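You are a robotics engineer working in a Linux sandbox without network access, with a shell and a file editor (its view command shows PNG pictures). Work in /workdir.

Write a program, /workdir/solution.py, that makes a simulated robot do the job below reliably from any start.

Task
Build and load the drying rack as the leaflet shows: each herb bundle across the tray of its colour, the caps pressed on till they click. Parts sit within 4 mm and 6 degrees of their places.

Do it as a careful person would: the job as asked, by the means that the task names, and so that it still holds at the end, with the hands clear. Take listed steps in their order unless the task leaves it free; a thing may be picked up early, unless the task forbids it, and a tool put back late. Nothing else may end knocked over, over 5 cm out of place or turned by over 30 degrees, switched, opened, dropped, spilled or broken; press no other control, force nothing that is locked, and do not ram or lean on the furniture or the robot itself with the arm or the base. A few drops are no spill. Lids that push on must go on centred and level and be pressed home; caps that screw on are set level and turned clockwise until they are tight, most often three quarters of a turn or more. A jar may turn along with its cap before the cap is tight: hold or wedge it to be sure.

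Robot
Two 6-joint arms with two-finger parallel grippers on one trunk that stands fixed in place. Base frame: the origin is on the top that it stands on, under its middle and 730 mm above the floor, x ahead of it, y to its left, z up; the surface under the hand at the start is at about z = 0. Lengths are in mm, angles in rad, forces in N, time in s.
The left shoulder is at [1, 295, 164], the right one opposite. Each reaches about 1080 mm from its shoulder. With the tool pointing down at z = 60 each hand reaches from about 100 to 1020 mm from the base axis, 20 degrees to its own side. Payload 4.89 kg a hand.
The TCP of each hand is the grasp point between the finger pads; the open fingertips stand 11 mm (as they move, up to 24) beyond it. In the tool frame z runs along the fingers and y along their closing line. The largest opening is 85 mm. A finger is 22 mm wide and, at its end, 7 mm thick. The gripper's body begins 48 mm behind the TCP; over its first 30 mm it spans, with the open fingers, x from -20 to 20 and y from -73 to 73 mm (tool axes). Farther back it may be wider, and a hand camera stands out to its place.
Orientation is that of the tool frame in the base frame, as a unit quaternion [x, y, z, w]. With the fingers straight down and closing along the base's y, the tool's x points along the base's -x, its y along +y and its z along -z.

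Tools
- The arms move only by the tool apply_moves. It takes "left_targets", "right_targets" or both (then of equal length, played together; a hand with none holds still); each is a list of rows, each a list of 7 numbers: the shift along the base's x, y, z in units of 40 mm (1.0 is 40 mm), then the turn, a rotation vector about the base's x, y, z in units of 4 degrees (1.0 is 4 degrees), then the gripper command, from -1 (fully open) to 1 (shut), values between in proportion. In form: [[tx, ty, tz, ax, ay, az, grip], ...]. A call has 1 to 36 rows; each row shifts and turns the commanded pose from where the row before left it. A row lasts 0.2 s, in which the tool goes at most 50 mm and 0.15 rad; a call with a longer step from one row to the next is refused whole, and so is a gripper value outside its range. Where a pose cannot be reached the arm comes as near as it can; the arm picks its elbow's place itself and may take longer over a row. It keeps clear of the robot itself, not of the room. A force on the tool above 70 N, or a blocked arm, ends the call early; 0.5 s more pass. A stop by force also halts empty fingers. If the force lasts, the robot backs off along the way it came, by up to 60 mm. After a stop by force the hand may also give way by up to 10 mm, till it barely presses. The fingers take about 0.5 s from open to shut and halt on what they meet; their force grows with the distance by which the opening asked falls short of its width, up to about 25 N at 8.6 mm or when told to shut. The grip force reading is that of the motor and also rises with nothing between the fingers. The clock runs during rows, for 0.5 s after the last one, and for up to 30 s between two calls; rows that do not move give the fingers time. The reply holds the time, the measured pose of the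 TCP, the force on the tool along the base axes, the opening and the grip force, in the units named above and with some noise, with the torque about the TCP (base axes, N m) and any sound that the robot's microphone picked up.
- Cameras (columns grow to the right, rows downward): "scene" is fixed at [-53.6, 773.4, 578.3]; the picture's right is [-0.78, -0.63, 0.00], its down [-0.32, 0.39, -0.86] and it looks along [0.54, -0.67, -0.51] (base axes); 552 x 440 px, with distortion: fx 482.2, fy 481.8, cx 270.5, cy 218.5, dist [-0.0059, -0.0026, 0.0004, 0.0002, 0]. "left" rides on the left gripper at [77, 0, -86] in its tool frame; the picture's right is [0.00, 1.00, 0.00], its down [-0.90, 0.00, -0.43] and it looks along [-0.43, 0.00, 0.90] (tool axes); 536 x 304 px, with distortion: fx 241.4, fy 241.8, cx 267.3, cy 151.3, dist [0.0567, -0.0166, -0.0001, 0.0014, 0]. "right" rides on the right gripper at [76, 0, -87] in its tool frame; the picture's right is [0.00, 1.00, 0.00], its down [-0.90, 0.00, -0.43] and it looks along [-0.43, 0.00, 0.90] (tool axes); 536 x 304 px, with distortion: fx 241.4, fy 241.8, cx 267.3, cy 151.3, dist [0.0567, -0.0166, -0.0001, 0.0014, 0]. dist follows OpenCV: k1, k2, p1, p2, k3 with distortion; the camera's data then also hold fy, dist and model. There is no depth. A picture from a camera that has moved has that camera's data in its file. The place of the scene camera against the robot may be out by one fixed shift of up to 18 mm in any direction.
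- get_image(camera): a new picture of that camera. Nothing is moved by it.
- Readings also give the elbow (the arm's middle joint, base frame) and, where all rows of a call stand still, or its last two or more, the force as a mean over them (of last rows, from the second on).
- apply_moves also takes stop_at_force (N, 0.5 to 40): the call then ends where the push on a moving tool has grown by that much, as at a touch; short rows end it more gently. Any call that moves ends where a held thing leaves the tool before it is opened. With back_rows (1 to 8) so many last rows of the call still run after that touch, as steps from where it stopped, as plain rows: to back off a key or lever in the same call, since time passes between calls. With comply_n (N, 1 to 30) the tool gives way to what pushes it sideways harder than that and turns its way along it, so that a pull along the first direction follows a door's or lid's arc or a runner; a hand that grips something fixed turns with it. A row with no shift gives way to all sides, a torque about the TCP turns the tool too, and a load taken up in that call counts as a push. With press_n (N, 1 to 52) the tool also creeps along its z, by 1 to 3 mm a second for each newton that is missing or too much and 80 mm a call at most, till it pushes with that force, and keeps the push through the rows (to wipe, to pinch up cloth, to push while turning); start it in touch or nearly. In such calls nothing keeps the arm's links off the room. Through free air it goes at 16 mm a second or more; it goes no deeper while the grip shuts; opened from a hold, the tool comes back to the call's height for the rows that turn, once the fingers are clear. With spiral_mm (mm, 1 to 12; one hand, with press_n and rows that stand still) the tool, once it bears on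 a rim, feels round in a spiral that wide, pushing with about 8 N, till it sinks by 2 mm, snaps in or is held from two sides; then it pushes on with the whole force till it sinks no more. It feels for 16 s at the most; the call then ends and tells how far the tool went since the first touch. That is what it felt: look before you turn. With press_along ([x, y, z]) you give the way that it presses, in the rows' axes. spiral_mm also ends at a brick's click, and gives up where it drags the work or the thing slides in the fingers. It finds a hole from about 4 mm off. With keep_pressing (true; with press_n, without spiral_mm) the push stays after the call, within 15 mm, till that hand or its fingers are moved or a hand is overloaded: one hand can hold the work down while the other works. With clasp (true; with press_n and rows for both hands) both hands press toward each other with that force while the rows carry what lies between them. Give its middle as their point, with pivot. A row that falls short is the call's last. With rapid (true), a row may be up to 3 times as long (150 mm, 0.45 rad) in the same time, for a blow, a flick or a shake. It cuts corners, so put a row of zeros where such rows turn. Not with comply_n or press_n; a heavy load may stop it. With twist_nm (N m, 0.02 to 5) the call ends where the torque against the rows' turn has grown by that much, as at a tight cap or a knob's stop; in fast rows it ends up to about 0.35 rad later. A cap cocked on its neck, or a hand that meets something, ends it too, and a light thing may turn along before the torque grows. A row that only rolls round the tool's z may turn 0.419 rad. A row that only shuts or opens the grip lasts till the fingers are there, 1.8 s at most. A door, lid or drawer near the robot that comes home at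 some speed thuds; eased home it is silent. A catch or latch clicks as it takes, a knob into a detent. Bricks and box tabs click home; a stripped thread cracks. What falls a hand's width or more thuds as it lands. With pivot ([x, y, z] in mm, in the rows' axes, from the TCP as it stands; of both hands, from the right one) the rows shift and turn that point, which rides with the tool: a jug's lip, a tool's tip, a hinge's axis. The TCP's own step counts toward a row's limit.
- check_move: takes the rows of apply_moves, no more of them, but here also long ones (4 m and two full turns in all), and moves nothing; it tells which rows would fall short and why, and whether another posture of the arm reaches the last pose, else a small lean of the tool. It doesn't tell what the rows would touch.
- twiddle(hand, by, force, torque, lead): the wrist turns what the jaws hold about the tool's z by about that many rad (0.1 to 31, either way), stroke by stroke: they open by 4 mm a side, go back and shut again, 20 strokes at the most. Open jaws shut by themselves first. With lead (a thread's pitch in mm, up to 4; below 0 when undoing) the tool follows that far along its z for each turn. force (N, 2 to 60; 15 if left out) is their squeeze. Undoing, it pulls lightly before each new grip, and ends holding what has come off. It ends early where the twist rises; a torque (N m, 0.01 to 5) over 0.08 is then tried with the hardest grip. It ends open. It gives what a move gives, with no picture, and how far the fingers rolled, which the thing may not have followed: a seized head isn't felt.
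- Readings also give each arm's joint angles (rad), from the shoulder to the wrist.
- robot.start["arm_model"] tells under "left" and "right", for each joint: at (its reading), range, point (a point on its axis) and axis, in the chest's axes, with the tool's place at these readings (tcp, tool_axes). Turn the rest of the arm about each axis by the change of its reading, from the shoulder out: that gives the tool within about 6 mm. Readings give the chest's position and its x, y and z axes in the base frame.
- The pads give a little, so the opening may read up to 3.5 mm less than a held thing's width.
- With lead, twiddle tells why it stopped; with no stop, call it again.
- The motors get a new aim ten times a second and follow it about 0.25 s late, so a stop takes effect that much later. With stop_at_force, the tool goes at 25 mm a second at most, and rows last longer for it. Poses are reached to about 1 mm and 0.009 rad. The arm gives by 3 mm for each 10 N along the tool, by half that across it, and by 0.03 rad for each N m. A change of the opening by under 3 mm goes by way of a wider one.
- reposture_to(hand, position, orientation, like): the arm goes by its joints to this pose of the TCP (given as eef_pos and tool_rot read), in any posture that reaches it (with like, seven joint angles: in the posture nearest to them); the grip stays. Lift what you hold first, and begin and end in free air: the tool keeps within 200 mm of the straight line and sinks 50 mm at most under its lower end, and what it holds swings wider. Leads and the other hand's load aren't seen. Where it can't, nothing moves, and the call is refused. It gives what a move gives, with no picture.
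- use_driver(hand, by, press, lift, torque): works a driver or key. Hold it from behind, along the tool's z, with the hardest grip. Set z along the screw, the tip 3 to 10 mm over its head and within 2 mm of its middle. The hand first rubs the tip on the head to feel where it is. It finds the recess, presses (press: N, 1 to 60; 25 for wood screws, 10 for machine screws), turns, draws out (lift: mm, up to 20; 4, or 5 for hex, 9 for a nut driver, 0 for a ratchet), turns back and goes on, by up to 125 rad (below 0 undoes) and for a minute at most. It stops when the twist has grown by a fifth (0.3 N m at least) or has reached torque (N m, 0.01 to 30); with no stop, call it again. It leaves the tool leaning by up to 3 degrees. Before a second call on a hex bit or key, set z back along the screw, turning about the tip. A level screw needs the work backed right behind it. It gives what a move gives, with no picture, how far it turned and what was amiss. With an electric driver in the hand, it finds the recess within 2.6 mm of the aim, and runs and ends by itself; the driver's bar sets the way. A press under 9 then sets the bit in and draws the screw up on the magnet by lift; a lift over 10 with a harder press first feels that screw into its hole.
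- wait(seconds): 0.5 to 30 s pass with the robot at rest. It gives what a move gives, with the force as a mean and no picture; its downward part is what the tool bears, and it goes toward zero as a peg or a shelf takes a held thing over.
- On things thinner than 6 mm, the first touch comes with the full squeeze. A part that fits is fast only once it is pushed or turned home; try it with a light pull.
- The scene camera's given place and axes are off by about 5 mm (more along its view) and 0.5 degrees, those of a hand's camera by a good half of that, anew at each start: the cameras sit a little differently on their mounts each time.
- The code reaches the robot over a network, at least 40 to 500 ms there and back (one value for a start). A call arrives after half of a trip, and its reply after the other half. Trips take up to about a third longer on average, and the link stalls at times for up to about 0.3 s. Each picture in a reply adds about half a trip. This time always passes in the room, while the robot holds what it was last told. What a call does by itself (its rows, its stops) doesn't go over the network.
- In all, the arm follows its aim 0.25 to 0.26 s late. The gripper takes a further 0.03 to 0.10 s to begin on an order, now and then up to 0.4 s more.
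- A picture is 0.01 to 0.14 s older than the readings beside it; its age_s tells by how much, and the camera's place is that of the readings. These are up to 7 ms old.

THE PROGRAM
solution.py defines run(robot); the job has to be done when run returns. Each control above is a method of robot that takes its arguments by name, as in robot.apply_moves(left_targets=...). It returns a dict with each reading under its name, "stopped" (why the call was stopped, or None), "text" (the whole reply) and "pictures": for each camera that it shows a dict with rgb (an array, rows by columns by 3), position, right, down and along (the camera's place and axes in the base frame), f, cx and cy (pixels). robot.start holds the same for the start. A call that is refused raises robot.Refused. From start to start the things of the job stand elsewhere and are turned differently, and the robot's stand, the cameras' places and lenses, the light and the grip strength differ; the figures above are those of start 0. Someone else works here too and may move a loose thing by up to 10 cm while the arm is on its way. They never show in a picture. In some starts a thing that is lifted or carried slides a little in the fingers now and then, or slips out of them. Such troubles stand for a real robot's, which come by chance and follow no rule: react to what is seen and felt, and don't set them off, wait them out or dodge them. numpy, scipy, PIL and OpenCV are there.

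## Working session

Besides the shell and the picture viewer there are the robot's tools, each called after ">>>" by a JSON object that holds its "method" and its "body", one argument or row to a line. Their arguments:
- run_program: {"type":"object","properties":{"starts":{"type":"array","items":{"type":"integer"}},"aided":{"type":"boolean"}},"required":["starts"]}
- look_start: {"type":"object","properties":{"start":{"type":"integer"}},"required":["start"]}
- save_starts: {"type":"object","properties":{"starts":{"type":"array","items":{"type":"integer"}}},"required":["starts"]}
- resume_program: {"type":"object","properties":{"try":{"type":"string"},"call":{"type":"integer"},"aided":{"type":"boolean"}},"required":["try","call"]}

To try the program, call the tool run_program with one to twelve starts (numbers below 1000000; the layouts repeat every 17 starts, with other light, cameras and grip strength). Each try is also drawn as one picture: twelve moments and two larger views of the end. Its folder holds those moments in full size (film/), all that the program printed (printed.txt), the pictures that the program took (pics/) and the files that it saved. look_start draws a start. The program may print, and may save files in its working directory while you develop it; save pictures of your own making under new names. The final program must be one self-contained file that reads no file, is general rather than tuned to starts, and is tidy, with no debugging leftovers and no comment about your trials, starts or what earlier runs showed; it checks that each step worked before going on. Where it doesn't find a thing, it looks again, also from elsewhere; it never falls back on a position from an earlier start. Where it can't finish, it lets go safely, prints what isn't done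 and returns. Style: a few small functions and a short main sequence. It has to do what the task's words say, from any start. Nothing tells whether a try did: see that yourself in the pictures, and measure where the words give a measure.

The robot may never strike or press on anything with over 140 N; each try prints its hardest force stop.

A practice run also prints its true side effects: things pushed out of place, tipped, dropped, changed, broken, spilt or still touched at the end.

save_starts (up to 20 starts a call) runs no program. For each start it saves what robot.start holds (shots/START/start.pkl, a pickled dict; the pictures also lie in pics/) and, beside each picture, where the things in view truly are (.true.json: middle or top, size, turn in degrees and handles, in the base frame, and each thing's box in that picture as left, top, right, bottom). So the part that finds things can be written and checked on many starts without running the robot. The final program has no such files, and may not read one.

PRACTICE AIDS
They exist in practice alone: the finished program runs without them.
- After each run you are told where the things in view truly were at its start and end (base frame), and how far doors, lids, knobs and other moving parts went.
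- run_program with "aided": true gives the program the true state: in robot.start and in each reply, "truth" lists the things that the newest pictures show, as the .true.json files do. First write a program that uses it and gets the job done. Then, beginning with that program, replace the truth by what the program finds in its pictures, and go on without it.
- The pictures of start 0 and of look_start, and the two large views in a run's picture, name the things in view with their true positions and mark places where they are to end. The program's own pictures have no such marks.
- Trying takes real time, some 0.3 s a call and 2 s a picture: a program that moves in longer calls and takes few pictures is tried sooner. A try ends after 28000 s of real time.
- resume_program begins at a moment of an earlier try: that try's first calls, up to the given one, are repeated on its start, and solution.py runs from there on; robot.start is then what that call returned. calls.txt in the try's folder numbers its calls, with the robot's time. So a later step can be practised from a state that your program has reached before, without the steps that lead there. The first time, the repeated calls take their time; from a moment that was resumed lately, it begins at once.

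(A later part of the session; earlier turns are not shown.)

```bash
cd /workdir/dev; cat p5_move.py p6_scene.py
```

```text
# ---------------------------------------------------------------- moving

def line(start, end, step=40, swing=7):
    """Poses along a straight way, without its start."""
    shift, turn = difference(start, end)
    count = int(np.ceil(max(norm(shift) / step, norm(turn) / swing, 1)))
    shares = np.arange(1, count + 1)[:, None] / count
    return list(rigid(start[:3, 3] + shares * shift,
                      Rotation.from_rotvec(shares * turn, degrees=True) * Rotation.from_matrix(start[:3, :3])))


def arc(sign, start, end, long_way):
    """Poses along a swing round an arm's base; a load that is level at both ends stays level."""
    *_, z, w = Rotation.from_matrix(end[:3, :3] @ start[:3, :3].T).as_quat(canonical=True)
    twist = np.degrees(2 * np.arctan2(z, w))
    twist -= long_way * np.copysign(360, twist)
    base = frame(*SHOULDER[:2] * (1, sign))
    a, b = inv(base) @ start, inv(base) @ end
    first, last = (np.degrees(np.arctan2(pose[1, 3], pose[0, 3])) for pose in (a, b))
    shift, lean = difference(frame(yaw=-first) @ a, frame(yaw=-last) @ b)[0], difference(a, frame(yaw=-twist) @ b)[1]
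    length = norm(shift) + np.radians(abs(last - first)) * max(norm(a[:2, 3]), norm(b[:2, 3]))
    shares = np.linspace(0, 1, int(max(length / 40, (abs(twist) + norm(lean)) / 7)) + 2)[1:]
    places = apply(frame(yaw=shares * (last - first)), [a[:3, 3]])[:, 0] + (
        apply(frame(yaw=first + shares * (last - first)), [shift])[:, 0] * shares[:, None])
    turns = (Rotation.from_euler("z", shares[:, None] * twist, degrees=True)
             * Rotation.from_rotvec(shares[:, None] * lean, degrees=True) * Rotation.from_matrix(a[:3, :3]))
    return list(base @ rigid(places, turns))


def home(sign):
    return frame(400, 440 * sign, 380) @ DOWN


def viewpoint(target, distance, yaw, slant):
    """The tool's pose from which its camera looks at a point, slanting from the vertical by so much."""
    return frame(*target, yaw, -slant) @ frame(z=distance) @ DOWN @ inv(frame(77, 0, -86, pitch=-25.5))


class Arm:
    """One arm with its hand, its camera and what it holds; aim is the commanded pose, pose the measured one."""

    def __init__(self, robot, side):
        self.robot, self.side, self.sign = robot, side, 1 if side == "left" else -1
        self.mount, self.opening, self.sounds = np.eye(4), 85, []
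        self.load = self.grasp = self.held_width = self.origin = None
        self.read(robot.start)
        self.aim = self.pose

    def read(self, reply):
        self.pose = rigid(reply[self.side + "_eef_pos"], Rotation.from_quat(reply[self.side + "_tool_rot"]))
        self.width, self.force = reply[self.side + "_gripper_width"], np.array(reply[self.side + "_ft_force"])
        self.sounds += re.findall(r"\b(snap|click|pop)\b", "".join(re.findall("heard:.*", reply["text"])))
        if self.load:
            self.load.pose = self.pose @ self.grasp
        return reply

    def balls(self):
        return posture(self.sign, self.pose, self.width)[1]

    def rows(self, poses):
        return {self.side + "_targets": [[*map(float, shift / 40), *map(float, turn / 4), float(1 - self.opening / 42.5)]
                                         for shift, turn in map(difference, [self.aim, *poses], poses)]}

    def follow(self, poses, **options):
        """Runs through poses, until the robot stops; the aim is then drawn towards what was measured."""
        for first in range(0, len(poses), 36):
            way = poses[first:first + 36]
            reply = self.read(self.robot.apply_moves(**self.rows(way), **options))
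            if reply["stopped"]:
                passed = [pose for a, b in zip([self.aim, *way], way) for pose in line(a, b, .25)]
                way = [min(passed, key=lambda pose: norm((pose - self.pose)[:3] * (100, 100, 100, 1)))]
            shift, turn = apart(way[-1], self.pose)
            self.aim = self.pose if shift > 4 or turn > 1 or "press_n" in options else (
                frame(*.25 * (self.pose - way[-1])[:3, 3]) @ way[-1])
            if self.load and self.width < self.held_width / 2:
                fallen, self.load.pose, self.load = self.load, None, None
                raise Failed(f"the {fallen.kind.name} slipped out of the fingers")
            if reply["stopped"]:
                break
        return reply

    def move(self, poses):
        """Goes along a free way and eases to rest."""
        reply = self.follow(poses[:-1] + line([self.aim, *poses][-2], poses[-1], 12) + poses[-1:])
        if reply["stopped"] or apart(self.pose, poses[-1])[0] > 15:
            raise Failed(f"the {self.side} arm did not get through: {reply['stopped']}")

    def settle(self, pose, tolerance=.8):
        for _ in range(4):
            self.move(line(self.aim, pose))
            if apart(self.pose, pose)[0] < tolerance:
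                return

    def lift(self, height):
        self.move(line(self.aim, raised(self.aim, height), 20))

    def touch(self, pose, force):
        """Goes gently towards a pose; tells whether something was met on the way."""
        return bool(self.follow(line(self.aim, pose, 4), stop_at_force=force)["stopped"])

    def grip(self, opening):
        if opening != self.opening:
            self.opening = opening
            self.follow([self.aim])


class Space:
    """Where an arm, with a given opening and load, stays clear of everything."""

    def __init__(self, arm, opening, things, other=None, load=None, grasp=None):
        self.sign, self.opening, self.solids = arm.sign, opening, Solids(things)
        self.other = other.balls() if other else posture(-arm.sign, home(-arm.sign), 85)[1]
        self.cargo = apply(grasp, load.kind.hull) if load else None

    def room(self, tool):
        slack, balls = posture(self.sign, tool, self.opening)
        if slack < 0 or gap(balls[28:], balls[:16]) < 25:
            return -np.inf
        moving = balls[3:]
        rooms = [3 + 150 * slack, (self.solids.distance(moving[:, :3]) - moving[:, 3] - np.where(moving[:, 3] > 45, 10, 0)).min(),
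                 (moving[:, 2] - moving[:, 3]).min() + 4, gap(moving, self.other) - 25]
        if self.cargo is not None:
            cargo = apply(tool, self.cargo)
            rooms += [self.solids.distance(cargo).min(), cargo[:, 2].min() + 4,
                      gap(np.c_[cargo, 0 * cargo[:, 0]], np.vstack([balls[2:25], self.other[2:]]))]
        return min(rooms)

    def room_along(self, stops):
        return min(self.room(pose) for a, b in zip(stops, stops[1:]) for pose in [a, *line(a, b, 25)])

    def routes(self, start, end, attempts):
        """Free ways up, across and down: plain ones first, then by random stops. Only their ends may be snug."""
        snug = [min(3, self.room(pose) - 1) for pose in (start, end)]

        def free(pose):
            ways = [np.hypot(*(pose - other)[:2, 3]) + apart(pose, other)[1] for other in (start, end)]
            return self.room(pose) >= min(18 if attempt < 300 else 10, *(margin + way / 15 for margin, way in zip(snug, ways)))

        for attempt in range(attempts):
            level = max(start[2, 3], end[2, 3]) + 40 * (attempt // 2)
            rises = (level - start[2, 3], level - end[2, 3]) if attempt < 14 else RANDOM.choice((0, 0, 30, 90, 200), 2)
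            stops = [raised(start, rises[0]), raised(end, rises[1])]
            if attempt >= 30:
                x, y, z, yaw = RANDOM.uniform((250, -150, 100, -180), (520, 450, 480, 180))
                stops.insert(1, frame(x, self.sign * y, z, yaw) @ frame(*-start[:3, 3]) @ start)
            across = [pose for a, b in zip(stops, stops[1:])
                      for pose in arc(self.sign, a, b, attempt % 2 if attempt < 30 else RANDOM.integers(2))]
            route = line(start, stops[0]) + across + line(stops[-1], end)
            if all(map(free, stops + route[::5] + route)):
                yield route


# ---------------------------------------------------------------- the scene

class Scene:
    """The arms, and what is known of the things on the table."""

    def __init__(self, robot):
        self.robot, self.arms = robot, [Arm(robot, "right"), Arm(robot, "left")]
        kinds = [CORNER, LEAFLET, *TRAYS.values(), *BUNDLES.values(), FOOT, RAIL, RAIL, HOLDER, *[CAP] * 4]
        self.things = [Thing(CAMERA_POLE, np.eye(4)), *map(Thing, kinds)]
        self.corner, self.foot, self.mirages = self.the(CORNER), self.the(FOOT), []

    def the(self, kind):
        return next(thing for thing in self.things if thing.kind is kind and not thing.built)

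    def besides(self, *things):
        return [thing for thing in self.things if thing.pose is not None and thing not in things]

    def built(self):
        return [thing for thing in self.things if thing.built]

    def on_table(self):
        """The loose parts that lie about."""
        return [thing for thing in self.besides(self.foot, *(arm.load for arm in self.arms))
                if thing.kind.loose and len(thing.kind.marks) and not thing.built]

    def other(self, arm):
        return self.arms[self.arms.index(arm) - 1]

    def table(self):
        x, y = self.corner.pose[:2, 3]
        return (40, x - 8), (y + 8, y + 1192)

    def travel(self, arm, goal, pace=45):
        space = Space(arm, arm.opening, self.besides(arm.load), self.other(arm), arm.load, arm.grasp)
        for route in islice(space.routes(arm.aim, goal, 2000), 6):
            outline = route[::-(len(route) // 36 + 1)][::-1]
            if "fall short" not in self.robot.check_move(**arm.rows(outline))["text"]:
                return arm.move([pose for a, b in zip([arm.aim, *route], route) for pose in line(a, b, pace, pace / 4)])
        raise Failed(f"the {arm.side} arm has no free way")

    def park(self, arm):
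        if apart(arm.pose, home(arm.sign))[0] > 15:
            self.travel(arm, home(arm.sign))

    def go(self, arm, goal, pace=45):
        self.park(self.other(arm))
        self.travel(arm, goal, pace)

    def picture(self, arm):
        data = self.robot.get_image(camera=arm.side)["pictures"][arm.side]
        return Picture(data, arm, np.vstack([each.balls() for each in self.arms]))

    def view(self, arm, pose):
        arm.grip(85)
        self.go(arm, pose)
        return self.picture(arm)

    def overview(self, arm, swing=0):
        """Pictures of one arm's half of the table from above."""
        stations = ((500, 400, 0), (380, 430, -80), (420, 200, -80), (280, 120, -150))
        return [self.view(arm, viewpoint((x, y * arm.sign, 0), 450, (yaw + swing) * arm.sign, 0)) for x, y, yaw in stations]

    def views_of(self, arm, targets, distance, slants):
        """Pictures of some poses' origins, each looking along that pose's x as far as there is room."""
        space = Space(arm, 85, self.besides())
        for target in targets:
            poses = (viewpoint(target[:3, 3], distance + more, heading(target) + swing, slant)
                     for slant in slants for more in (0, 70) for swing in (0, -30, 30))
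            for pose in islice((pose for pose in poses if space.room(pose) > 20), 1):
                yield self.view(arm, pose)

    def confirm(self, thing, pictures, expected):
        """Refines a thing's pose, and tells whether the pictures show it there."""
        kind, others = thing.kind, self.besides(thing)
        evidence = Evidence(pictures, [other for other in others if kind not in BUNDLES.values() or other.kind not in TRAYS.values()])
        if kind in BUNDLES.values():
            balance(thing, evidence)
        elif fit(thing, pictures, others, reach=12 if expected else 5) < (.35 if expected else .55) and kind in (CAP, LADDER, SIGN):
            return False
        (score,), (seen,) = evidence.score(kind, thing.pose[None]) if len(kind.marks) else ([1], [1])
        return min(score, seen - .1) > (.25 if expected else .4)

    def find(self, thing, pictures):
        """Checks a thing's place, or searches for it if that is unknown; tells whether it was found."""
        known, rejected = thing.pose, []
        if known is not None and self.confirm(thing, pictures, True):
            return True
        while known is None and len(rejected) < 4:
            thing.pose = Evidence(pictures, self.besides(thing) + self.mirages + rejected).search(thing.kind, *self.table())
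            if self.confirm(thing, pictures, False):
                return True
            rejected.append(copy(thing))
        thing.pose = known
        return False

    def forget(self, thing):
        """Gives up a part's place; a cap that was not there is not looked for there again at once."""
        if thing.kind is CAP:
            self.mirages.append(copy(thing))
        if len(thing.kind.marks):
            thing.pose = None

    def find_furniture(self, pictures):
        x, y, _ = lattice((650, 850), (-850, -450), 0, 6).T
        self.corner.pose = Evidence(pictures, self.besides()).climb(CORNER, frame(x, y), (4, 2, 1), turn=.1)
        x, y, _ = apply(self.corner.pose, lattice((-330, -150), (250, 950), 0, 8)).T
        guesses = frame(x, y, 0, RANDOM.uniform(-10, 10, len(x)))
        self.the(LEAFLET).pose = Evidence(pictures, self.besides()).climb(LEAFLET, guesses, (12, 7, 4, 2, 1), turn=.3)

    def find_lost(self, pictures):
        """Searches for all things whose place is unknown, with more pictures from elsewhere if need be."""
        for swing in (40, -20, 80, None):
            for thing in [thing for thing in self.things if thing.pose is None]:
                if self.find(thing, pictures) and thing.kind is HOLDER:
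                    self.things += [Thing(LADDER, thing.pose @ place) for place in LADDERS_STORED]
                    self.things += [Thing(SIGN, thing.pose @ SIGN_STORED)]
            lost = [thing.kind.name for thing in self.things if thing.pose is None]
            if not lost:
                return
            if swing is None:
                raise Failed(f"not found: {', '.join(lost)}")
            pictures = [picture for arm in self.arms for picture in self.overview(arm, swing)]
            if swing == 80:
                self.mirages.clear()

    def find_front(self, pictures):
        """Turns the foot's pose so that the face with the label is its front."""
        def brownness(pose):
            def faces(picture):
                _, y, z = apply(inv(pose), [picture.pose[:3, 3]])[0]
                return -58 - y > .3 * z

            label = apply(pose, lattice((-28, 28), -58, (14, 18), 4))
            votes, seen = Evidence(pictures, self.besides(self.foot)).at(label, COLOURS.index("brown"), faces)
            return np.where(seen, votes, .6).mean()

        self.foot.pose = min((self.foot.pose @ frame(yaw=yaw) for yaw in (0, 180)), key=brownness)

    def survey(self):
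        """Finds everything from above, then looks closely all round the foot, which also tunes the cameras."""
        for arm in self.arms:
            arm.lift(380 - arm.pose[2, 3])
        taken = {arm: self.overview(arm) for arm in self.arms}
        for arm in self.arms:
            arm.mount = calibrate(taken[arm])
        self.find_furniture(sum(taken.values(), []))
        self.find_lost(sum(taken.values(), []))
        faces = [self.foot.pose @ frame(0, 0, 16, yaw) @ frame(-50) for yaw in (0, 90, 180, 270)]
        for arm in self.arms[::-1]:
            taken[arm] += self.views_of(arm, faces, 230, (35, 20, 5))
            arm.mount = calibrate(taken[arm])
        fit(self.foot, sum(taken.values(), []), self.besides(self.foot))
        self.find_front(sum(taken.values(), []))

    def survey_again(self):
        """Checks where the loose parts lie, and finds those that are elsewhere now."""
        pictures = [picture for arm in self.arms for picture in self.overview(arm)]
        for thing in self.on_table():
            _, (seen,) = Evidence(pictures, self.besides(thing)).score(thing.kind, thing.pose[None])
            if seen > .6 and not self.find(thing, pictures):
                thing.pose = None
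        self.find_lost(pictures)

    def measure_rack(self, picture):
        """Moves all that is built to where a picture shows it."""
        parts = [(inv(self.foot.pose) @ thing.pose, thing.kind) for thing in self.built() if thing.kind not in BUNDLES.values()]
        rack = Thing(Kind("rack", [block.moved(place) for place, kind in parts for block in kind.blocks],
                          lines=[moved_edges(edges, place) for place, kind in parts for edges in kind.lines]), self.foot.pose)
        agreement = fit(rack, [picture], self.besides(*self.built()), (2, 2, 0, 2, 0, 0))
        shift = rack.pose @ inv(self.foot.pose)
        for thing in self.built():
            thing.pose = shift @ thing.pose
        return agreement
```

```bash
cd /workdir/dev; cat p7_hand.py p8_job.py
```

```text
# ---------------------------------------------------------------- handling

HOVER = 70


@dataclass
class Plan:
    """Which arm takes a part by which hold, from where, and the part's last poses on the way to its place."""
    arm: Arm
    hold: Hold
    start: np.ndarray
    way: np.ndarray


def from_above(pose):
    return np.array([raised(pose, HOVER), pose])


def options(arms, kind, starts, ways, things, rough=False):
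    """Plans for bringing a part from one of some starts along one of some ways, the most comfortable first."""
    space = cache(lambda arm, opening: Space(arm, opening, things))
    ways = [way @ frame(yaw=turn) for way in ways for turn in kind.turns]

    @cache
    def tightness(arm, hold, index, taking):
        stops = (from_above(starts[index]) if taking else ways[index]) @ hold.pose
        if space(arm, hold.opening).room(stops[-1]) < 1 or space(arm, 85).room(stops[0]) < 1:
            return np.inf
        room = space(arm, hold.opening).room_along(stops)
        return 100 / (2 + min(room, 15)) - 100 / 17 if room >= 1 else np.inf

    def effort(arm, hold, start, way):
        base, ends = SHOULDER[:2] * (1, arm.sign), (starts[start], ways[way][-1])
        return hold.cost + sum(abs(np.hypot(*end[:2, 3] - base) - 400) for end in ends) / 40 - ends[0][:3, 0] @ ends[1][:3, 0]

    choices = list(product(arms, kind.holds + kind.rough_holds * rough, range(len(starts)), range(len(ways))))
    queue = [(effort(*choice), index, 0) for index, choice in enumerate(choices)]
    heapify(queue)
    while queue and queue[0][0] < np.inf:
        cost, index, checked = heappop(queue)
        arm, hold, start, way = choices[index]
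        if checked == 2:
            yield Plan(arm, hold, starts[start], ways[way])
        else:
            heappush(queue, (cost + tightness(arm, hold, (way, start)[checked], checked), index, checked + 1))


def passable(plan, kind, things):
    """Whether the arm has a way to a plan's start, across with the part, and back."""
    arm, tool = plan.arm, plan.hold.pose
    start, end = raised(plan.start @ tool, HOVER), plan.way[0] @ tool
    empty, loaded = Space(arm, 85, things), Space(arm, plan.hold.width, things, None, Thing(kind), inv(tool))
    legs = (loaded, start, end), (empty, home(arm.sign), start), (empty, end, home(arm.sign))
    return all(next(space.routes(a, b, 120), None) for space, a, b in legs)


def choose(scene, thing, ways, rough=False, ignored=()):
    """The best plan for a part as it lies, or None."""
    things = scene.besides(thing, *ignored)
    plans = islice(options(scene.arms, thing.kind, [thing.pose], ways, things, rough), 6)
    return next((plan for plan in plans if passable(plan, thing.kind, things)), None)


def reachable(scene, kind, pose, things, rough=False):
    return any(options(scene.arms, kind, [pose], [from_above(pose)], things, rough))


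def grasp(scene, thing, plan):
    """Looks at a part from close by and closes the fingers on it."""
    arm, hold = plan.arm, plan.hold
    if not scene.find(thing, [scene.view(arm, raised(thing.pose @ hold.pose, HOVER))]):
        scene.forget(thing)
        raise Failed(f"the {thing.kind.name} is not where it was")
    take = thing.pose @ hold.pose
    arm.grip(hold.opening)
    arm.settle(raised(take, 32))
    if arm.touch(take, 5) and apart(arm.pose, take)[0] > 3:
        raise Failed(f"the fingers met something at the {thing.kind.name}")
    arm.settle(take)
    arm.grip(0)
    if abs(arm.width - hold.width) > 4:
        arm.grip(hold.opening)
        raise Failed(f"the fingers did not get the {thing.kind.name}")
    arm.load, arm.grasp, arm.held_width, arm.origin = thing, inv(hold.pose), arm.width, thing.pose


def release(arm):
    arm.load = None
    arm.grip(round(arm.held_width) + 14)


def carry(scene, thing, plan, pace=45):
    """Picks a part up and takes it to the start of its way."""
    grasp(scene, thing, plan)
    plan.arm.move(line(plan.arm.aim, raised(plan.arm.aim, HOVER), min(pace, 20)))
    scene.go(plan.arm, plan.way[0] @ plan.hold.pose, pace)


def measure_load(scene, arm, picture):
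    """Finds how a part lies in the fingers, which let it slide between them only."""
    agreement = fit(arm.load, [picture], scene.besides(arm.load), (2, .3, 1.5, .2, 2, .2), inv(arm.grasp))
    arm.grasp = inv(arm.pose) @ arm.load.pose
    return agreement


def bring(arm, pose):
    arm.settle(pose @ inv(arm.grasp))


def set_down(arm, goal):
    """Lowers a carried part until it rests, lets go and rises."""
    thing = arm.load
    bring(arm, raised(goal, 30))
    arm.touch(raised(goal, -1) @ inv(arm.grasp), 3)
    if thing.pose[2, 3] > goal[2, 3] + 8:
        raise Failed(f"something is under the {thing.kind.name}")
    release(arm)
    thing.pose = frame(*thing.pose[:2, 3], goal[2, 3], heading(thing.pose))
    arm.lift(HOVER)


def free_spots(scene, thing, near, avoid=()):
    """Places on the table with room for a thing, the nearest to a pose first."""
    (_, far), (right, left) = scene.table()
    x, y, yaw = RANDOM.uniform((150, right + 100, -180), (far - 100, left - 100, 180), (4000, 3)).T
    solids = Solids([*scene.besides(thing), *avoid])
    for pose in frame(x, y, 0, yaw)[np.argsort(np.hypot(x - near[0, 3], y - near[1, 3]))]:
        if solids.distance(apply(pose, thing.kind.hull)).min() > 20:
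            yield pose


def shift(scene, thing, spots):
    """Moves a thing to an easy one among the first of some spots."""
    while ways := [from_above(spot) for spot in islice(spots, 6)]:
        if plan := choose(scene, thing, ways, rough=True):
            carry(scene, thing, plan)
            return set_down(plan.arm, plan.way[-1])
    raise Failed(f"the {thing.kind.name} cannot be moved aside")


def free_up(scene, thing):
    """Moves a loose neighbour away if that keeps the fingers from a part."""
    neighbours = sorted(scene.on_table(), key=lambda other: apart(thing.pose, other.pose)[0])[:4]
    for other in neighbours:
        if choose(scene, thing, [from_above(thing.pose)], rough=True, ignored=[other]):
            if other is not thing:
                shift(scene, other, free_spots(scene, other, other.pose, [Thing(HOLDER, thing.pose)]))
            return
    scene.forget(thing)
    raise Failed(f"the {thing.kind.name} is out of reach")


def plan_for(scene, thing, way, suits=lambda spot: True):
    """A plan for a part. If there is none as it lies, the part is first put on a suitable spot."""
    for _ in range(3):
        if suits(thing.pose) and (plan := choose(scene, thing, [way])):
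            return plan
        if thing in scene.on_table():
            free_up(scene, thing)
            things, spots = scene.besides(thing), list(islice(free_spots(scene, thing, (thing.pose + way[0]) / 2), 500))
            plans = unique(options(scene.arms, thing.kind, spots, [way], things))
            shift(scene, thing, (plan.start for plan in plans if suits(plan.start) and passable(plan, thing.kind, things)))
    raise Failed(f"there is no way for the {thing.kind.name}")


def unique(plans):
    """The first plan for each start."""
    seen = set()
    for plan in plans:
        if id(plan.start) not in seen:
            seen.add(id(plan.start))
            yield plan


def thread(scene, arm, seat, depth):
    """Feels for the opening under a carried part, round its seat in the foot's frame, and lowers the part into it."""
    for count in range(36):
        if count % 6 == 0:
            bring(arm, scene.foot.pose @ raised(seat, depth + 14))
            picture = scene.picture(arm)
            scene.measure_rack(picture)
            measure_load(scene, arm, picture)
        radius = .5 * np.sqrt(count)
        goal = scene.foot.pose @ seat @ frame(radius * np.cos(2.4 * count), radius * np.sin(2.4 * count))
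        bring(arm, raised(goal, depth + 4))
        arm.touch(raised(goal, -3) @ inv(arm.grasp), 3)
        if arm.load.pose[2, 3] < seat[2, 3] + depth - 6:
            return
        arm.lift(4)
    raise Failed(f"the {arm.load.kind.name} does not go in")


# ---------------------------------------------------------------- the job

def tray_way(foot, colour):
    return foot @ TRAY_SEATS[colour] @ frame(0, (-100, 0, 0), (10, 10, 0))


def with_frame(scene, foot):
    """What will stand on the table when the trays go in, apart from the loose parts."""
    return ([thing for thing in scene.besides() if not thing.kind.loose or thing.kind is SIGN] + [Thing(FOOT, foot)]
            + [Thing(kind, foot @ seat) for kind in (LADDER, RAIL, CAP) for seat in SEATS[kind]])


def loadable(scene, foot, margin):
    """Whether every tray could be slid into a rack that stands there."""
    things, tray = with_frame(scene, foot), Thing(TRAYS["green"])

    def fits(arm, knob, way):
        return (Space(arm, knob.opening, things, None, tray, inv(knob.pose)).room(way[0] @ knob.pose) > margin
                and Space(arm, knob.opening, things).room_along(way @ knob.pose) > margin)

    return all(any(fits(arm, knob, tray_way(foot, colour)) for arm in scene.arms for knob in tray.kind.holds)
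               for colour in HERBS)


def turning_plan(scene):
    """How to drag and turn the foot so that its front is free, and which loose parts lie in the way of that."""
    foot, choices = scene.foot, []
    for x, y, turn in RANDOM.uniform((-130, -130, -190), (70, 130, 190), (1200, 3)):
        way = np.array([foot.pose, *frame(x, y) @ foot.pose @ frame(yaw=np.linspace(0, turn, 13))])
        swept = np.vstack(apply(np.array([*line(*way[:2], 15), *way]), ring(95, 58, [9], 15)))
        in_way = [thing for thing in scene.besides(foot) if thing.distance(swept).min() < 7]
        if all(thing.kind.loose for thing in in_way):
            choices.append((100 * len(in_way) + np.hypot(x, y) + abs(turn) / 4, way, in_way))
    for _, way, in_way in sorted(choices, key=lambda choice: choice[0]):
        if loadable(scene, way[-1], 10) and (plan := choose(scene, foot, [way], ignored=in_way)):
            return plan, in_way
    raise Failed("there is no room to turn the foot")


def place_foot(scene):
    """The foot stays where it is, unless its front has no room for the trays."""
    foot = scene.foot
    if not loadable(scene, foot.pose, 4):
        plan, in_way = turning_plan(scene)
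        for thing in in_way:
            shift(scene, thing, free_spots(scene, thing, thing.pose, [Thing(FOOT, pose) for pose in plan.way]))
        grasp(scene, foot, plan)
        stops = [foot.pose, *plan.way[1:]]
        plan.arm.move([pose @ plan.hold.pose for a, b in zip(stops, stops[1:]) for pose in line(a, b, 8, 3)])
        plan.arm.load = None
        plan.arm.grip(plan.hold.opening)
        plan.arm.lift(HOVER)
        foot.pose = plan.way[-1]
        if not scene.find(foot, [scene.view(plan.arm, plan.arm.aim)]):
            raise Failed("the foot is not where it should be")
    foot.built = True


def clear_round_rack(scene):
    """Moves parts that the finished rack would put out of reach, as far as the hands get at them now."""
    rack = with_frame(scene, scene.foot.pose) + [Thing(TRAYS[colour], scene.foot.pose @ TRAY_SEATS[colour]) for colour in HERBS]
    surroundings = [Thing(FOOT, scene.foot.pose @ frame(y=y)) for y in (-90, 70)]
    for thing in scene.on_table():
        kind = thing.kind
        if not reachable(scene, kind, thing.pose, rack, True) and reachable(scene, kind, thing.pose, scene.besides(thing), True):
            spots = free_spots(scene, thing, thing.pose, surroundings)
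            shift(scene, thing, (spot for spot in spots if reachable(scene, kind, spot, rack)))


def mount(scene, kind, seat):
    """A part goes into or onto its seat; a cap is pressed until it clicks."""
    thing = scene.the(kind)
    plan = plan_for(scene, thing, from_above(scene.foot.pose @ seat))
    arm, seat = plan.arm, inv(scene.foot.pose) @ plan.way[-1]
    carry(scene, thing, plan)
    arm.sounds.clear()
    thread(scene, arm, seat, DEPTHS[kind])
    for force in (6, 10) if kind is CAP else (6,):
        if not clicked(arm):
            arm.touch(raised(arm.aim, -12), force)
    if thing.pose[2, 3] > seat[2, 3] + 4:
        raise Failed(f"the {kind.name} is stuck above its seat")
    release(arm)
    thing.pose, thing.built = scene.foot.pose @ seat, True
    arm.lift(HOVER)
    if kind is CAP and not clicked(arm):
        press_cap(arm, thing)


def clicked(arm):
    return arm.sounds[-1:] in (["snap"], ["click"])


def press_cap(arm, cap):
    """Presses on a cap with the shut fingertips until it clicks."""
    top = frame(*cap.pose[:2, 3], cap.pose[2, 3] + 18 + FINGERTIP, heading(arm.aim) + 180) @ DOWN
    arm.grip(0)
    arm.settle(raised(top, 15))
    for force in (8, 14, 22):
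        if not clicked(arm):
            arm.touch(raised(top, -8), force)
    arm.lift(HOVER)


def look_at_rack(scene, arm, height):
    """Measures the rack from its front, and returns the picture."""
    front = scene.foot.pose @ frame(0, -45, height, 90)
    for picture in chained(scene.views_of(each, [front], 230, (50, 35, 20)) for each in (arm, scene.other(arm))):
        if scene.measure_rack(picture) > .4:
            return picture
    raise Failed("the rack is not where it was")


def chained(groups):
    return (item for group in groups for item in group)


def lies_true(tray, bundle):
    offset = inv(tray.pose @ BUNDLE_SEAT) @ bundle.pose
    return norm(offset[:2, 3]) < 2.5 and abs(offset[1, 0]) < .05


def lay_bundle(scene, tray, bundle):
    """A bundle goes across the middle of its tray."""
    plan = plan_for(scene, bundle, from_above(tray.pose @ BUNDLE_SEAT))
    arm, seat = plan.arm, inv(tray.pose) @ plan.way[-1]
    carry(scene, bundle, plan)
    if not scene.find(tray, [scene.picture(arm)]):
        raise Failed(f"the {tray.kind.name} is not where it was")
    set_down(arm, tray.pose @ seat)
    pictures = [*scene.views_of(arm, [frame(*bundle.pose[:3, 3], heading(arm.aim) + 180)], 220, (0, 15))] or [scene.view(arm, arm.aim)]
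    bundle.pose[2, 3] = 3
    if not (scene.find(tray, pictures) and scene.find(bundle, pictures)):
        raise Failed(f"the {bundle.kind.name} is not seen in its tray")


def slide_in(scene, colour, plan):
    """A filled tray goes by its knob onto its ledges."""
    tray, bundle = scene.the(TRAYS[colour]), scene.the(BUNDLES[colour])
    arm = plan.arm
    look_at_rack(scene, arm, TRAY_SEATS[colour][2, 3])
    outside, inside, seat = plan.way = tray_way(scene.foot.pose, colour)
    carry(scene, tray, plan, 14)
    bundle.pose = None
    measure_load(scene, arm, scene.picture(arm))
    bring(arm, outside)
    if arm.touch(inside @ inv(arm.grasp), 2.5) and apart(tray.pose, inside)[0] > 3:
        bring(arm, outside)
        raise Failed(f"the {tray.kind.name} caught on the rack")
    arm.touch(raised(seat, -1) @ inv(arm.grasp), 3)
    release(arm)
    arm.move(line(arm.aim, outside @ plan.hold.pose, 15))
    tray.pose, tray.built, bundle.pose, bundle.built = seat, True, seat @ BUNDLE_SEAT, True
    picture = look_at_rack(scene, arm, seat[2, 3])
    probe = copy(tray); scene.things.remove(tray); scene.find(probe, [picture]); scene.things.append(tray)


def load_tray(scene, colour):
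    """A tray is put within easy reach if need be, gets its bundle and goes into the rack."""
    tray, bundle = scene.the(TRAYS[colour]), scene.the(BUNDLES[colour])

    def fillable(pose):
        return reachable(scene, bundle.kind, pose @ BUNDLE_SEAT, [*scene.besides(tray, bundle), Thing(tray.kind, pose)])

    plan = plan_for(scene, tray, tray_way(scene.foot.pose, colour), fillable)
    for _ in range(3):
        if not lies_true(tray, bundle):
            lay_bundle(scene, tray, bundle)
    slide_in(scene, colour, plan)


def put_back(scene, arm):
    """Returns a part to where it was taken from, or else lowers it where it is."""
    try:
        arm.lift(30)
        scene.go(arm, raised(arm.origin, HOVER) @ inv(arm.grasp))
        set_down(arm, arm.origin)
    except Failed:
        if arm.load:
            arm.touch(raised(arm.aim, -arm.load.pose[2, 3]), 3)
            scene.forget(arm.load)
            release(arm)


def free_hands(scene):
    for arm in scene.arms:
        if arm.load:
            put_back(scene, arm)
        if arm.pose[2, 3] < 300:
            arm.lift(40)


def persist(scene, step, *arguments):
    for remaining in (3, 2, 1, 0):
        try:
            return step(scene, *arguments)
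        except Failed as trouble:
            if not remaining:
                raise
            print(f"Trying again: {trouble}")
            free_hands(scene)
            scene.survey_again()


def run(robot):
    scene = Scene(robot)
    try:
        scene.survey()
        persist(scene, place_foot)
        for kind in (LADDER, RAIL, CAP):
            persist(scene, clear_round_rack)
            for seat in SEATS[kind]:
                persist(scene, mount, kind, seat)
        for colour in HERBS:
            persist(scene, load_tray, colour)
        persist(scene, mount, SIGN, *SEATS[SIGN])
        for arm in scene.arms:
            scene.park(arm)
        print("The rack is built and loaded.")
    except Failed as trouble:
        print(f"Not finished: {trouble}")
```

```bash
cd /workdir/dev; for f in hook.py hook2.py hook3.py mkres.sh plan.sh offplan.py ends.py; do echo "=== $f"; cat $f; done
```

```text
=== hook.py

# ======== development hook
import pickle, time, traceback
np.set_printoptions(precision=1, suppress=True, linewidth=200)
LOG = open('log.txt', 'w')
STATE = {'truth': None, 'calls': 0, 'n': 0, 'clock': 0}
def log(*a):
    print(f"[{STATE['calls']} {STATE['clock']:.0f}s]", *a, file=LOG, flush=True)
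def vals(pose):
    return np.r_[pose[:3, 3], Rotation.from_matrix(pose[:3, :3]).as_euler('ZYX', degrees=True)].round(1)
class Spy:
    def __init__(s, robot): s.robot, s.start, s.Refused = robot, robot.start, robot.Refused
    def __getattr__(s, name):
        def call(**kw):
            r = getattr(s.robot, name)(**kw); STATE['calls'] += 1; STATE['clock'] = r.get('clock', STATE['clock'])
            if r.get('truth'): STATE['truth'] = r['truth']
            STATE['reply'] = r
            extra = [l for l in r['text'].split('\n') if not l.startswith(('left_', 'right_', 'clock', 'chest', 'left joints', 'right joints', 'head pan'))]
            if name == 'apply_moves' and (extra or r['stopped']): (lambda t: t and log('   reply:', t[:300]))(' | '.join(l for l in extra if 'by as much as was asked' not in l and 'so far' not in l))
            if name == 'check_move' and 'fall short' in r['text']: log('   check:', r['text'][:200])
            return r
        return call
def truth_of(thing):
    names = {'foot': 'rack foot', 'cap': 'dowel cap', 'sign': 'drying sign'}
    n = names.get(thing.kind.name, thing.kind.name.replace(' tray', ' drying tray'))
    mid = apply(thing.pose, [thing.kind.extent.mean(1) * (1, 'tray' not in n, 1)])[0]
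    c = [u for u in STATE['truth'] or [] if u['name'] == n]
    if not c: return ''
    u = min(c, key=lambda u: norm(mid - u['centre']))
    per = 360 if 'tray' in n else 180
    return f"err {mid - u['centre']} yaw {(heading(thing.pose) - u['yaw'] + per / 2) % per - per / 2:.1f} truetilt {u['tilt']}"
def overlay(p, things, f=2, others=()):
    im = cv2.resize(p.rgb[..., ::-1], None, fx=f, fy=f, interpolation=cv2.INTER_CUBIC); S = Solids([*things, *others])
    for t in things:
        if t.kind is CORNER: continue
        m, s = edge_points(t, p, S)
        for a, b in zip(p.project(apply(t.pose, m - s * .2)), p.project(apply(t.pose, m + s * .2))):
            if abs(a).max() < 1000 and abs(b).max() < 1000:
                cv2.line(im, tuple((((a + .5) * f - .5) * 16).astype(int)), tuple((((b + .5) * f - .5) * 16).astype(int)), (255, 255, 0), 1, cv2.LINE_AA, 4)
    return im
def dump(name, scene, p, things=None):
    STATE['n'] += 1; name = f"d{STATE['n']:03d}_{name}"
    cv2.imwrite(name + '.jpg', overlay(p, things or scene.besides(), others=scene.besides()), [1, 88])
    pickle.dump(dict(rgb=p.rgb, given=p.given, focus=p.focus, centre=p.centre, dist=p.dist, robot=p.robot > 0, tool=p.tool, mount=p.arm.mount, side=p.arm.side,
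        things=[(t.kind.name, t.pose, t.built) for t in scene.things], truth=STATE['truth']), open(name + '.pkl', 'wb'))
    return name
def save_state(scene, name):
    import base64, zlib
    d = dict(things=[(t.kind.name, t.pose, t.built) for t in scene.things], mounts=[a.mount for a in scene.arms], openings=[a.opening for a in scene.arms], aims=[a.aim for a in scene.arms],
             loads=[(scene.things.index(a.load), a.grasp) if a.load else None for a in scene.arms], calls=STATE['calls'])
    open(f"state_{name}.txt", 'w').write(repr(base64.b64encode(zlib.compress(pickle.dumps(d)))))
    log('STATE', name)
def load_state(scene, text):
    import base64, zlib
    d = pickle.loads(zlib.decompress(base64.b64decode(text)))
    kinds = {k.name: k for k in [CAMERA_POLE, CORNER, LEAFLET, FOOT, RAIL, HOLDER, CAP, LADDER, SIGN, *TRAYS.values(), *BUNDLES.values()]}
    scene.things = [Thing(kinds[n], p, b) for n, p, b in d['things']]
    scene.corner = scene.things[1]; scene.foot = next(t for t in scene.things if t.kind is FOOT)
    for a, m, o, aim, l in zip(scene.arms, d['mounts'], d['openings'], d['aims'], d['loads']):
        a.mount, a.opening, a.aim = m, o, aim
        if l: a.load, a.grasp = scene.things[l[0]], l[1]
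    STATE['calls'] = d['calls']
=== hook2.py
SC = {}
def wrap(owner, name, after=None, before=None):
    get = (lambda: globals()[name]) if owner is None else (lambda: getattr(owner, name))
    inner = get()
    def outer(*a, **k):
        pre = before(*a, **k) if before else None
        r = inner(*a, **k)
        if after:
            try: after(r, pre, *a, **k)
            except Exception: log('HOOKERR', traceback.format_exc()[-300:])
        return r
    if owner is None: globals()[name] = outer
    else: setattr(owner, name, outer)
def _find(r, pre, scene, thing, pictures):
    sc = ''
    if thing.pose is not None and len(thing.kind.marks): sc = np.round(Evidence(pictures, scene.besides(thing)).score(thing.kind, thing.pose[None]), 2).ravel().tolist()
    if len(pictures) == 1 or pre is None or not r:
        log('  find', thing.kind.name, len(pictures), 'OK' if r else 'NO', sc, round(STATE.get('agree', 0), 2), '' if thing.pose is None else f'{vals(thing.pose)[:4]} {truth_of(thing)}', dump('find', scene, pictures[0]) if len(pictures) == 1 else '')
wrap(Scene, 'find', _find, lambda scene, thing, pictures: thing.pose)
wrap(None, 'fit', lambda r, *a, **k: STATE.update(agree=r))
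wrap(Scene, 'measure_rack', lambda r, pre, scene, p: log('  rack', round(r, 2), vals(inv(pre) @ scene.foot.pose)[[0, 1, 3]], truth_of(scene.foot), '' if p.arm.load else dump('rack', scene, p)), lambda scene, p: scene.foot.pose)
wrap(None, 'measure_load', lambda r, pre, scene, arm, p: log('  load', round(r, 2), vals(inv(pre) @ arm.load.pose), truth_of(arm.load), 'w', arm.width, dump('load', scene, p)), lambda scene, arm, p: arm.load.pose)
wrap(None, 'grasp', lambda r, pre, scene, t, plan: log('  grasp', t.kind.name, plan.arm.side, vals(plan.hold.pose), 'w', plan.arm.width))
def _touch(r, pre, arm, pose, force):
    if arm.load: log('  touch', force, r, vals(inv(SC['s'].foot.pose) @ arm.load.pose) if SC['s'].foot.pose is not None else '', arm.force, arm.width)
    elif r: log('  touch0', force, r, (arm.pose - pose)[:3, 3], arm.force, arm.width)
wrap(Arm, 'touch', _touch)
wrap(Scene, '__init__', lambda r, pre, scene, robot: SC.update(s=scene))
def _survey(r, pre, scene):
    log('survey', [vals(a.mount) for a in scene.arms], vals(scene.foot.pose), truth_of(scene.foot))
wrap(Scene, 'survey', _survey)
def _step(scene, step, *a):
    name = '_'.join([step.__name__] + [x if isinstance(x, str) else x.name.replace(' ', '') for x in a if not isinstance(x, np.ndarray)])
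    save_state(scene, f"{STATE['calls']}_{name}")
wrap(None, 'persist', None, _step)
_print = print
def print(*a, **k):
    if 'file' not in k: log('PRINT', *a)
    _print(*a, **k)
_run = run
def run(robot):
    t0 = time.time()
    try: _run(Spy(robot))
    except Exception: log(traceback.format_exc()); _print('CRASH')
    log('real time', time.time() - t0)
=== hook3.py
_follow = Arm.follow
def follow(arm, poses, **o):
    load, before = arm.load, arm.load and arm.load.pose
    try: return _follow(arm, poses, **o)
    except Failed:
        log('DROP', load.kind.name, vals(arm.pose @ arm.grasp), 'w', arm.width, STATE['reply']['text'][-200:].replace('\n', '|'))
        sc = SC['s']; spot = arm.pose[:3, 3] * (1, 1, 0)
        arm.lift(40)
        name = {'cap': 'dowel cap', 'sign': 'drying sign'}.get(load.kind.name, load.kind.name.replace(' tray', ' drying tray'))
        for p in sc.views_of(arm, [frame(*spot, y) for y in (0, -90 * arm.sign, 180)], 380, (0, 15)):
            dump('drop', sc, p)
        log('LIES', [(u['name'], u['centre'], u['tilt']) for u in STATE['truth'] if u['name'] == name or u['tilt'] > 4 and 'leaflet' not in u['name']])
        raise
Arm.follow = follow
=== mkres.sh
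#!/bin/bash
# usage: mkres.sh statefile expfile
cd /workdir/dev; (echo "SAVED = $(cat $1)"; cat $2) > /tmp/res.py
cat >> /tmp/res.py <<'PY'
def _run(robot):
    scene = Scene(robot); load_state(scene, SAVED); experiment(scene)
PY
./build.sh hook.py hook2.py /tmp/res.py
=== plan.sh
./build.sh hook.py hook2.py; (timeout 550 python3 offplan.py 0 1 2 3 4 5 6 7 8 > /tmp/o1 2>&1 & timeout 550 python3 offplan.py 9 10 11 12 13 14 15 16 > /tmp/o2 2>&1; wait); cat /tmp/o1 /tmp/o2
=== offplan.py
import sys,os; os.chdir('/tmp'); sys.path.insert(0,'/workdir/dev')
exec(open('/workdir/solution.py').read().split('# ======== development hook')[0])
import pickle,time
from lay import truth
np.set_printoptions(precision=0,suppress=True)
kinds={k.name:k for k in [CAMERA_POLE,CORNER,LEAFLET,FOOT,RAIL,HOLDER,CAP,LADDER,SIGN,*TRAYS.values(),*BUNDLES.values()]}
def make(k):
    class R: start=pickle.load(open(f'/workdir/shots/{k}/start.pkl','rb'))
    sc=Scene(R); th=[Thing(kinds[n],p) for n,p in pickle.load(open(f'/tmp/det{k}.pkl','rb'))]
    caps=[t for t in th if t.kind is CAP]; th=[t for t in th if t.kind is not CAP]
    caps=caps[:4]
    sc.things=th+caps; sc.corner=sc.the(CORNER); sc.foot=sc.the(FOOT)
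    if abs((heading(sc.foot.pose)-truth(k)[0]['yaw']+180)%360-180)>90: sc.foot.pose=sc.foot.pose@frame(yaw=180)
    for a in sc.arms: a.pose=a.aim=home(a.sign); a.width=85
    return sc
OUT=[]
def follow(self,poses,**o):
    self.pose=self.aim=poses[-1]; self.width=self.held_width if self.load else (WID[0] if self.opening==0 else self.opening); self.sounds=['snap']
    if self.load: self.load.pose=self.pose@self.grasp
    ROWS[0]+=len(poses)*.2+.7
    return {'stopped':None}
Arm.follow=follow; WID=[0]; ROWS=[0]
Scene.picture=lambda s,a:None; Scene.find=lambda s,t,p:True; Scene.measure_rack=lambda s,p:1; Scene.survey_again=lambda s:None
measure_load=lambda *a:1
_grasp=grasp
def grasp(sc,t,plan):
    WID[0]=plan.hold.width; OUT.append(t.kind.name[:3]+plan.arm.side[0].upper()+f'{min(Space(plan.arm,plan.hold.opening,sc.besides(t)).room_along(w@plan.hold.pose) for w in (from_above(t.pose),plan.way)):.0f}'+('' if t.kind is not FOOT else f'{(plan.way[-1]-t.pose)[:2,3]}>{heading(plan.way[-1]):.0f}')); _grasp(sc,t,plan)
_shift=shift
def shift(*a): _shift(*a); OUT[-1]+='*'
_travel=Scene.travel
def travel(s,arm,goal,*a):
    t0=time.time(); r0=ROWS[0]; _travel(s,arm,goal,*a)
    if ROWS[0]-r0>30 or time.time()-t0>4: OUT.append(f'(route {ROWS[0]-r0:.0f} {time.time()-t0:.0f}s)')
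Scene.travel=travel
Scene.survey=lambda s:None
_S=Scene; _print=print
def print(*a): OUT.append('<'+' '.join(a)+'>')
for k in map(int,sys.argv[1:]):
    Scene=_S; sc=make(k%17); OUT.clear(); t0=time.time(); ROWS[0]=0; RANDOM=np.random.default_rng(k)
    if k>=17:
        for t in RANDOM.choice(sc.on_table(),3,False):
            sp=[p for p in islice(free_spots(sc,t,t.pose),60) if apart(p,t.pose)[0]<100]
            if sp: t.pose=sp[-1]
    class Rb:
        def check_move(s,**k): return {'text':''}
    sc.robot=Rb(); Scene=lambda r:sc
    try: run(None)
    except Exception:
        import traceback; OUT.append(traceback.format_exc()[-400:])
    _print(k,f'{time.time()-t0:.0f}s/{ROWS[0]:.0f}s',' '.join(OUT).replace('<The rack is built and loaded.>','OK'),flush=True)
=== ends.py
"""offsets of the parts from their places, from the last truth seen in the dumps of each run"""
import sys,glob,pickle,numpy as np,os
from scipy.spatial.transform import Rotation as R
for run in sys.argv[1:]:
    fs=sorted(glob.glob(run+'/d*.pkl')); last={}
    if not fs: continue
    for f in fs[-14:]:
        T=pickle.load(open(f,'rb'))['truth'] or []
        foot=[u for u in T if u['name']=='rack foot']
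        if not foot: continue
        c=np.array(foot[0]['centre']); Rm=R.from_euler('z',foot[0]['yaw'],degrees=True).as_matrix()
        for u in T:
            if 'tray' in u['name'] or 'bundle' in u['name']:
                o=(np.array(u['centre'])-c)@Rm
                if u['centre'][2]>40 and np.hypot(*o[:2])<40: last[u['name']]=(o[0],o[1]+(17 if 'tray' in u['name'] else 6),(u['yaw']-foot[0]['yaw']+90)%180-90)
    print(os.path.basename(run),' '.join(f"{n[:3]}({v[0]:.1f},{v[1]:.1f},{v[2]:.0f})" for n,v in last.items()))
```

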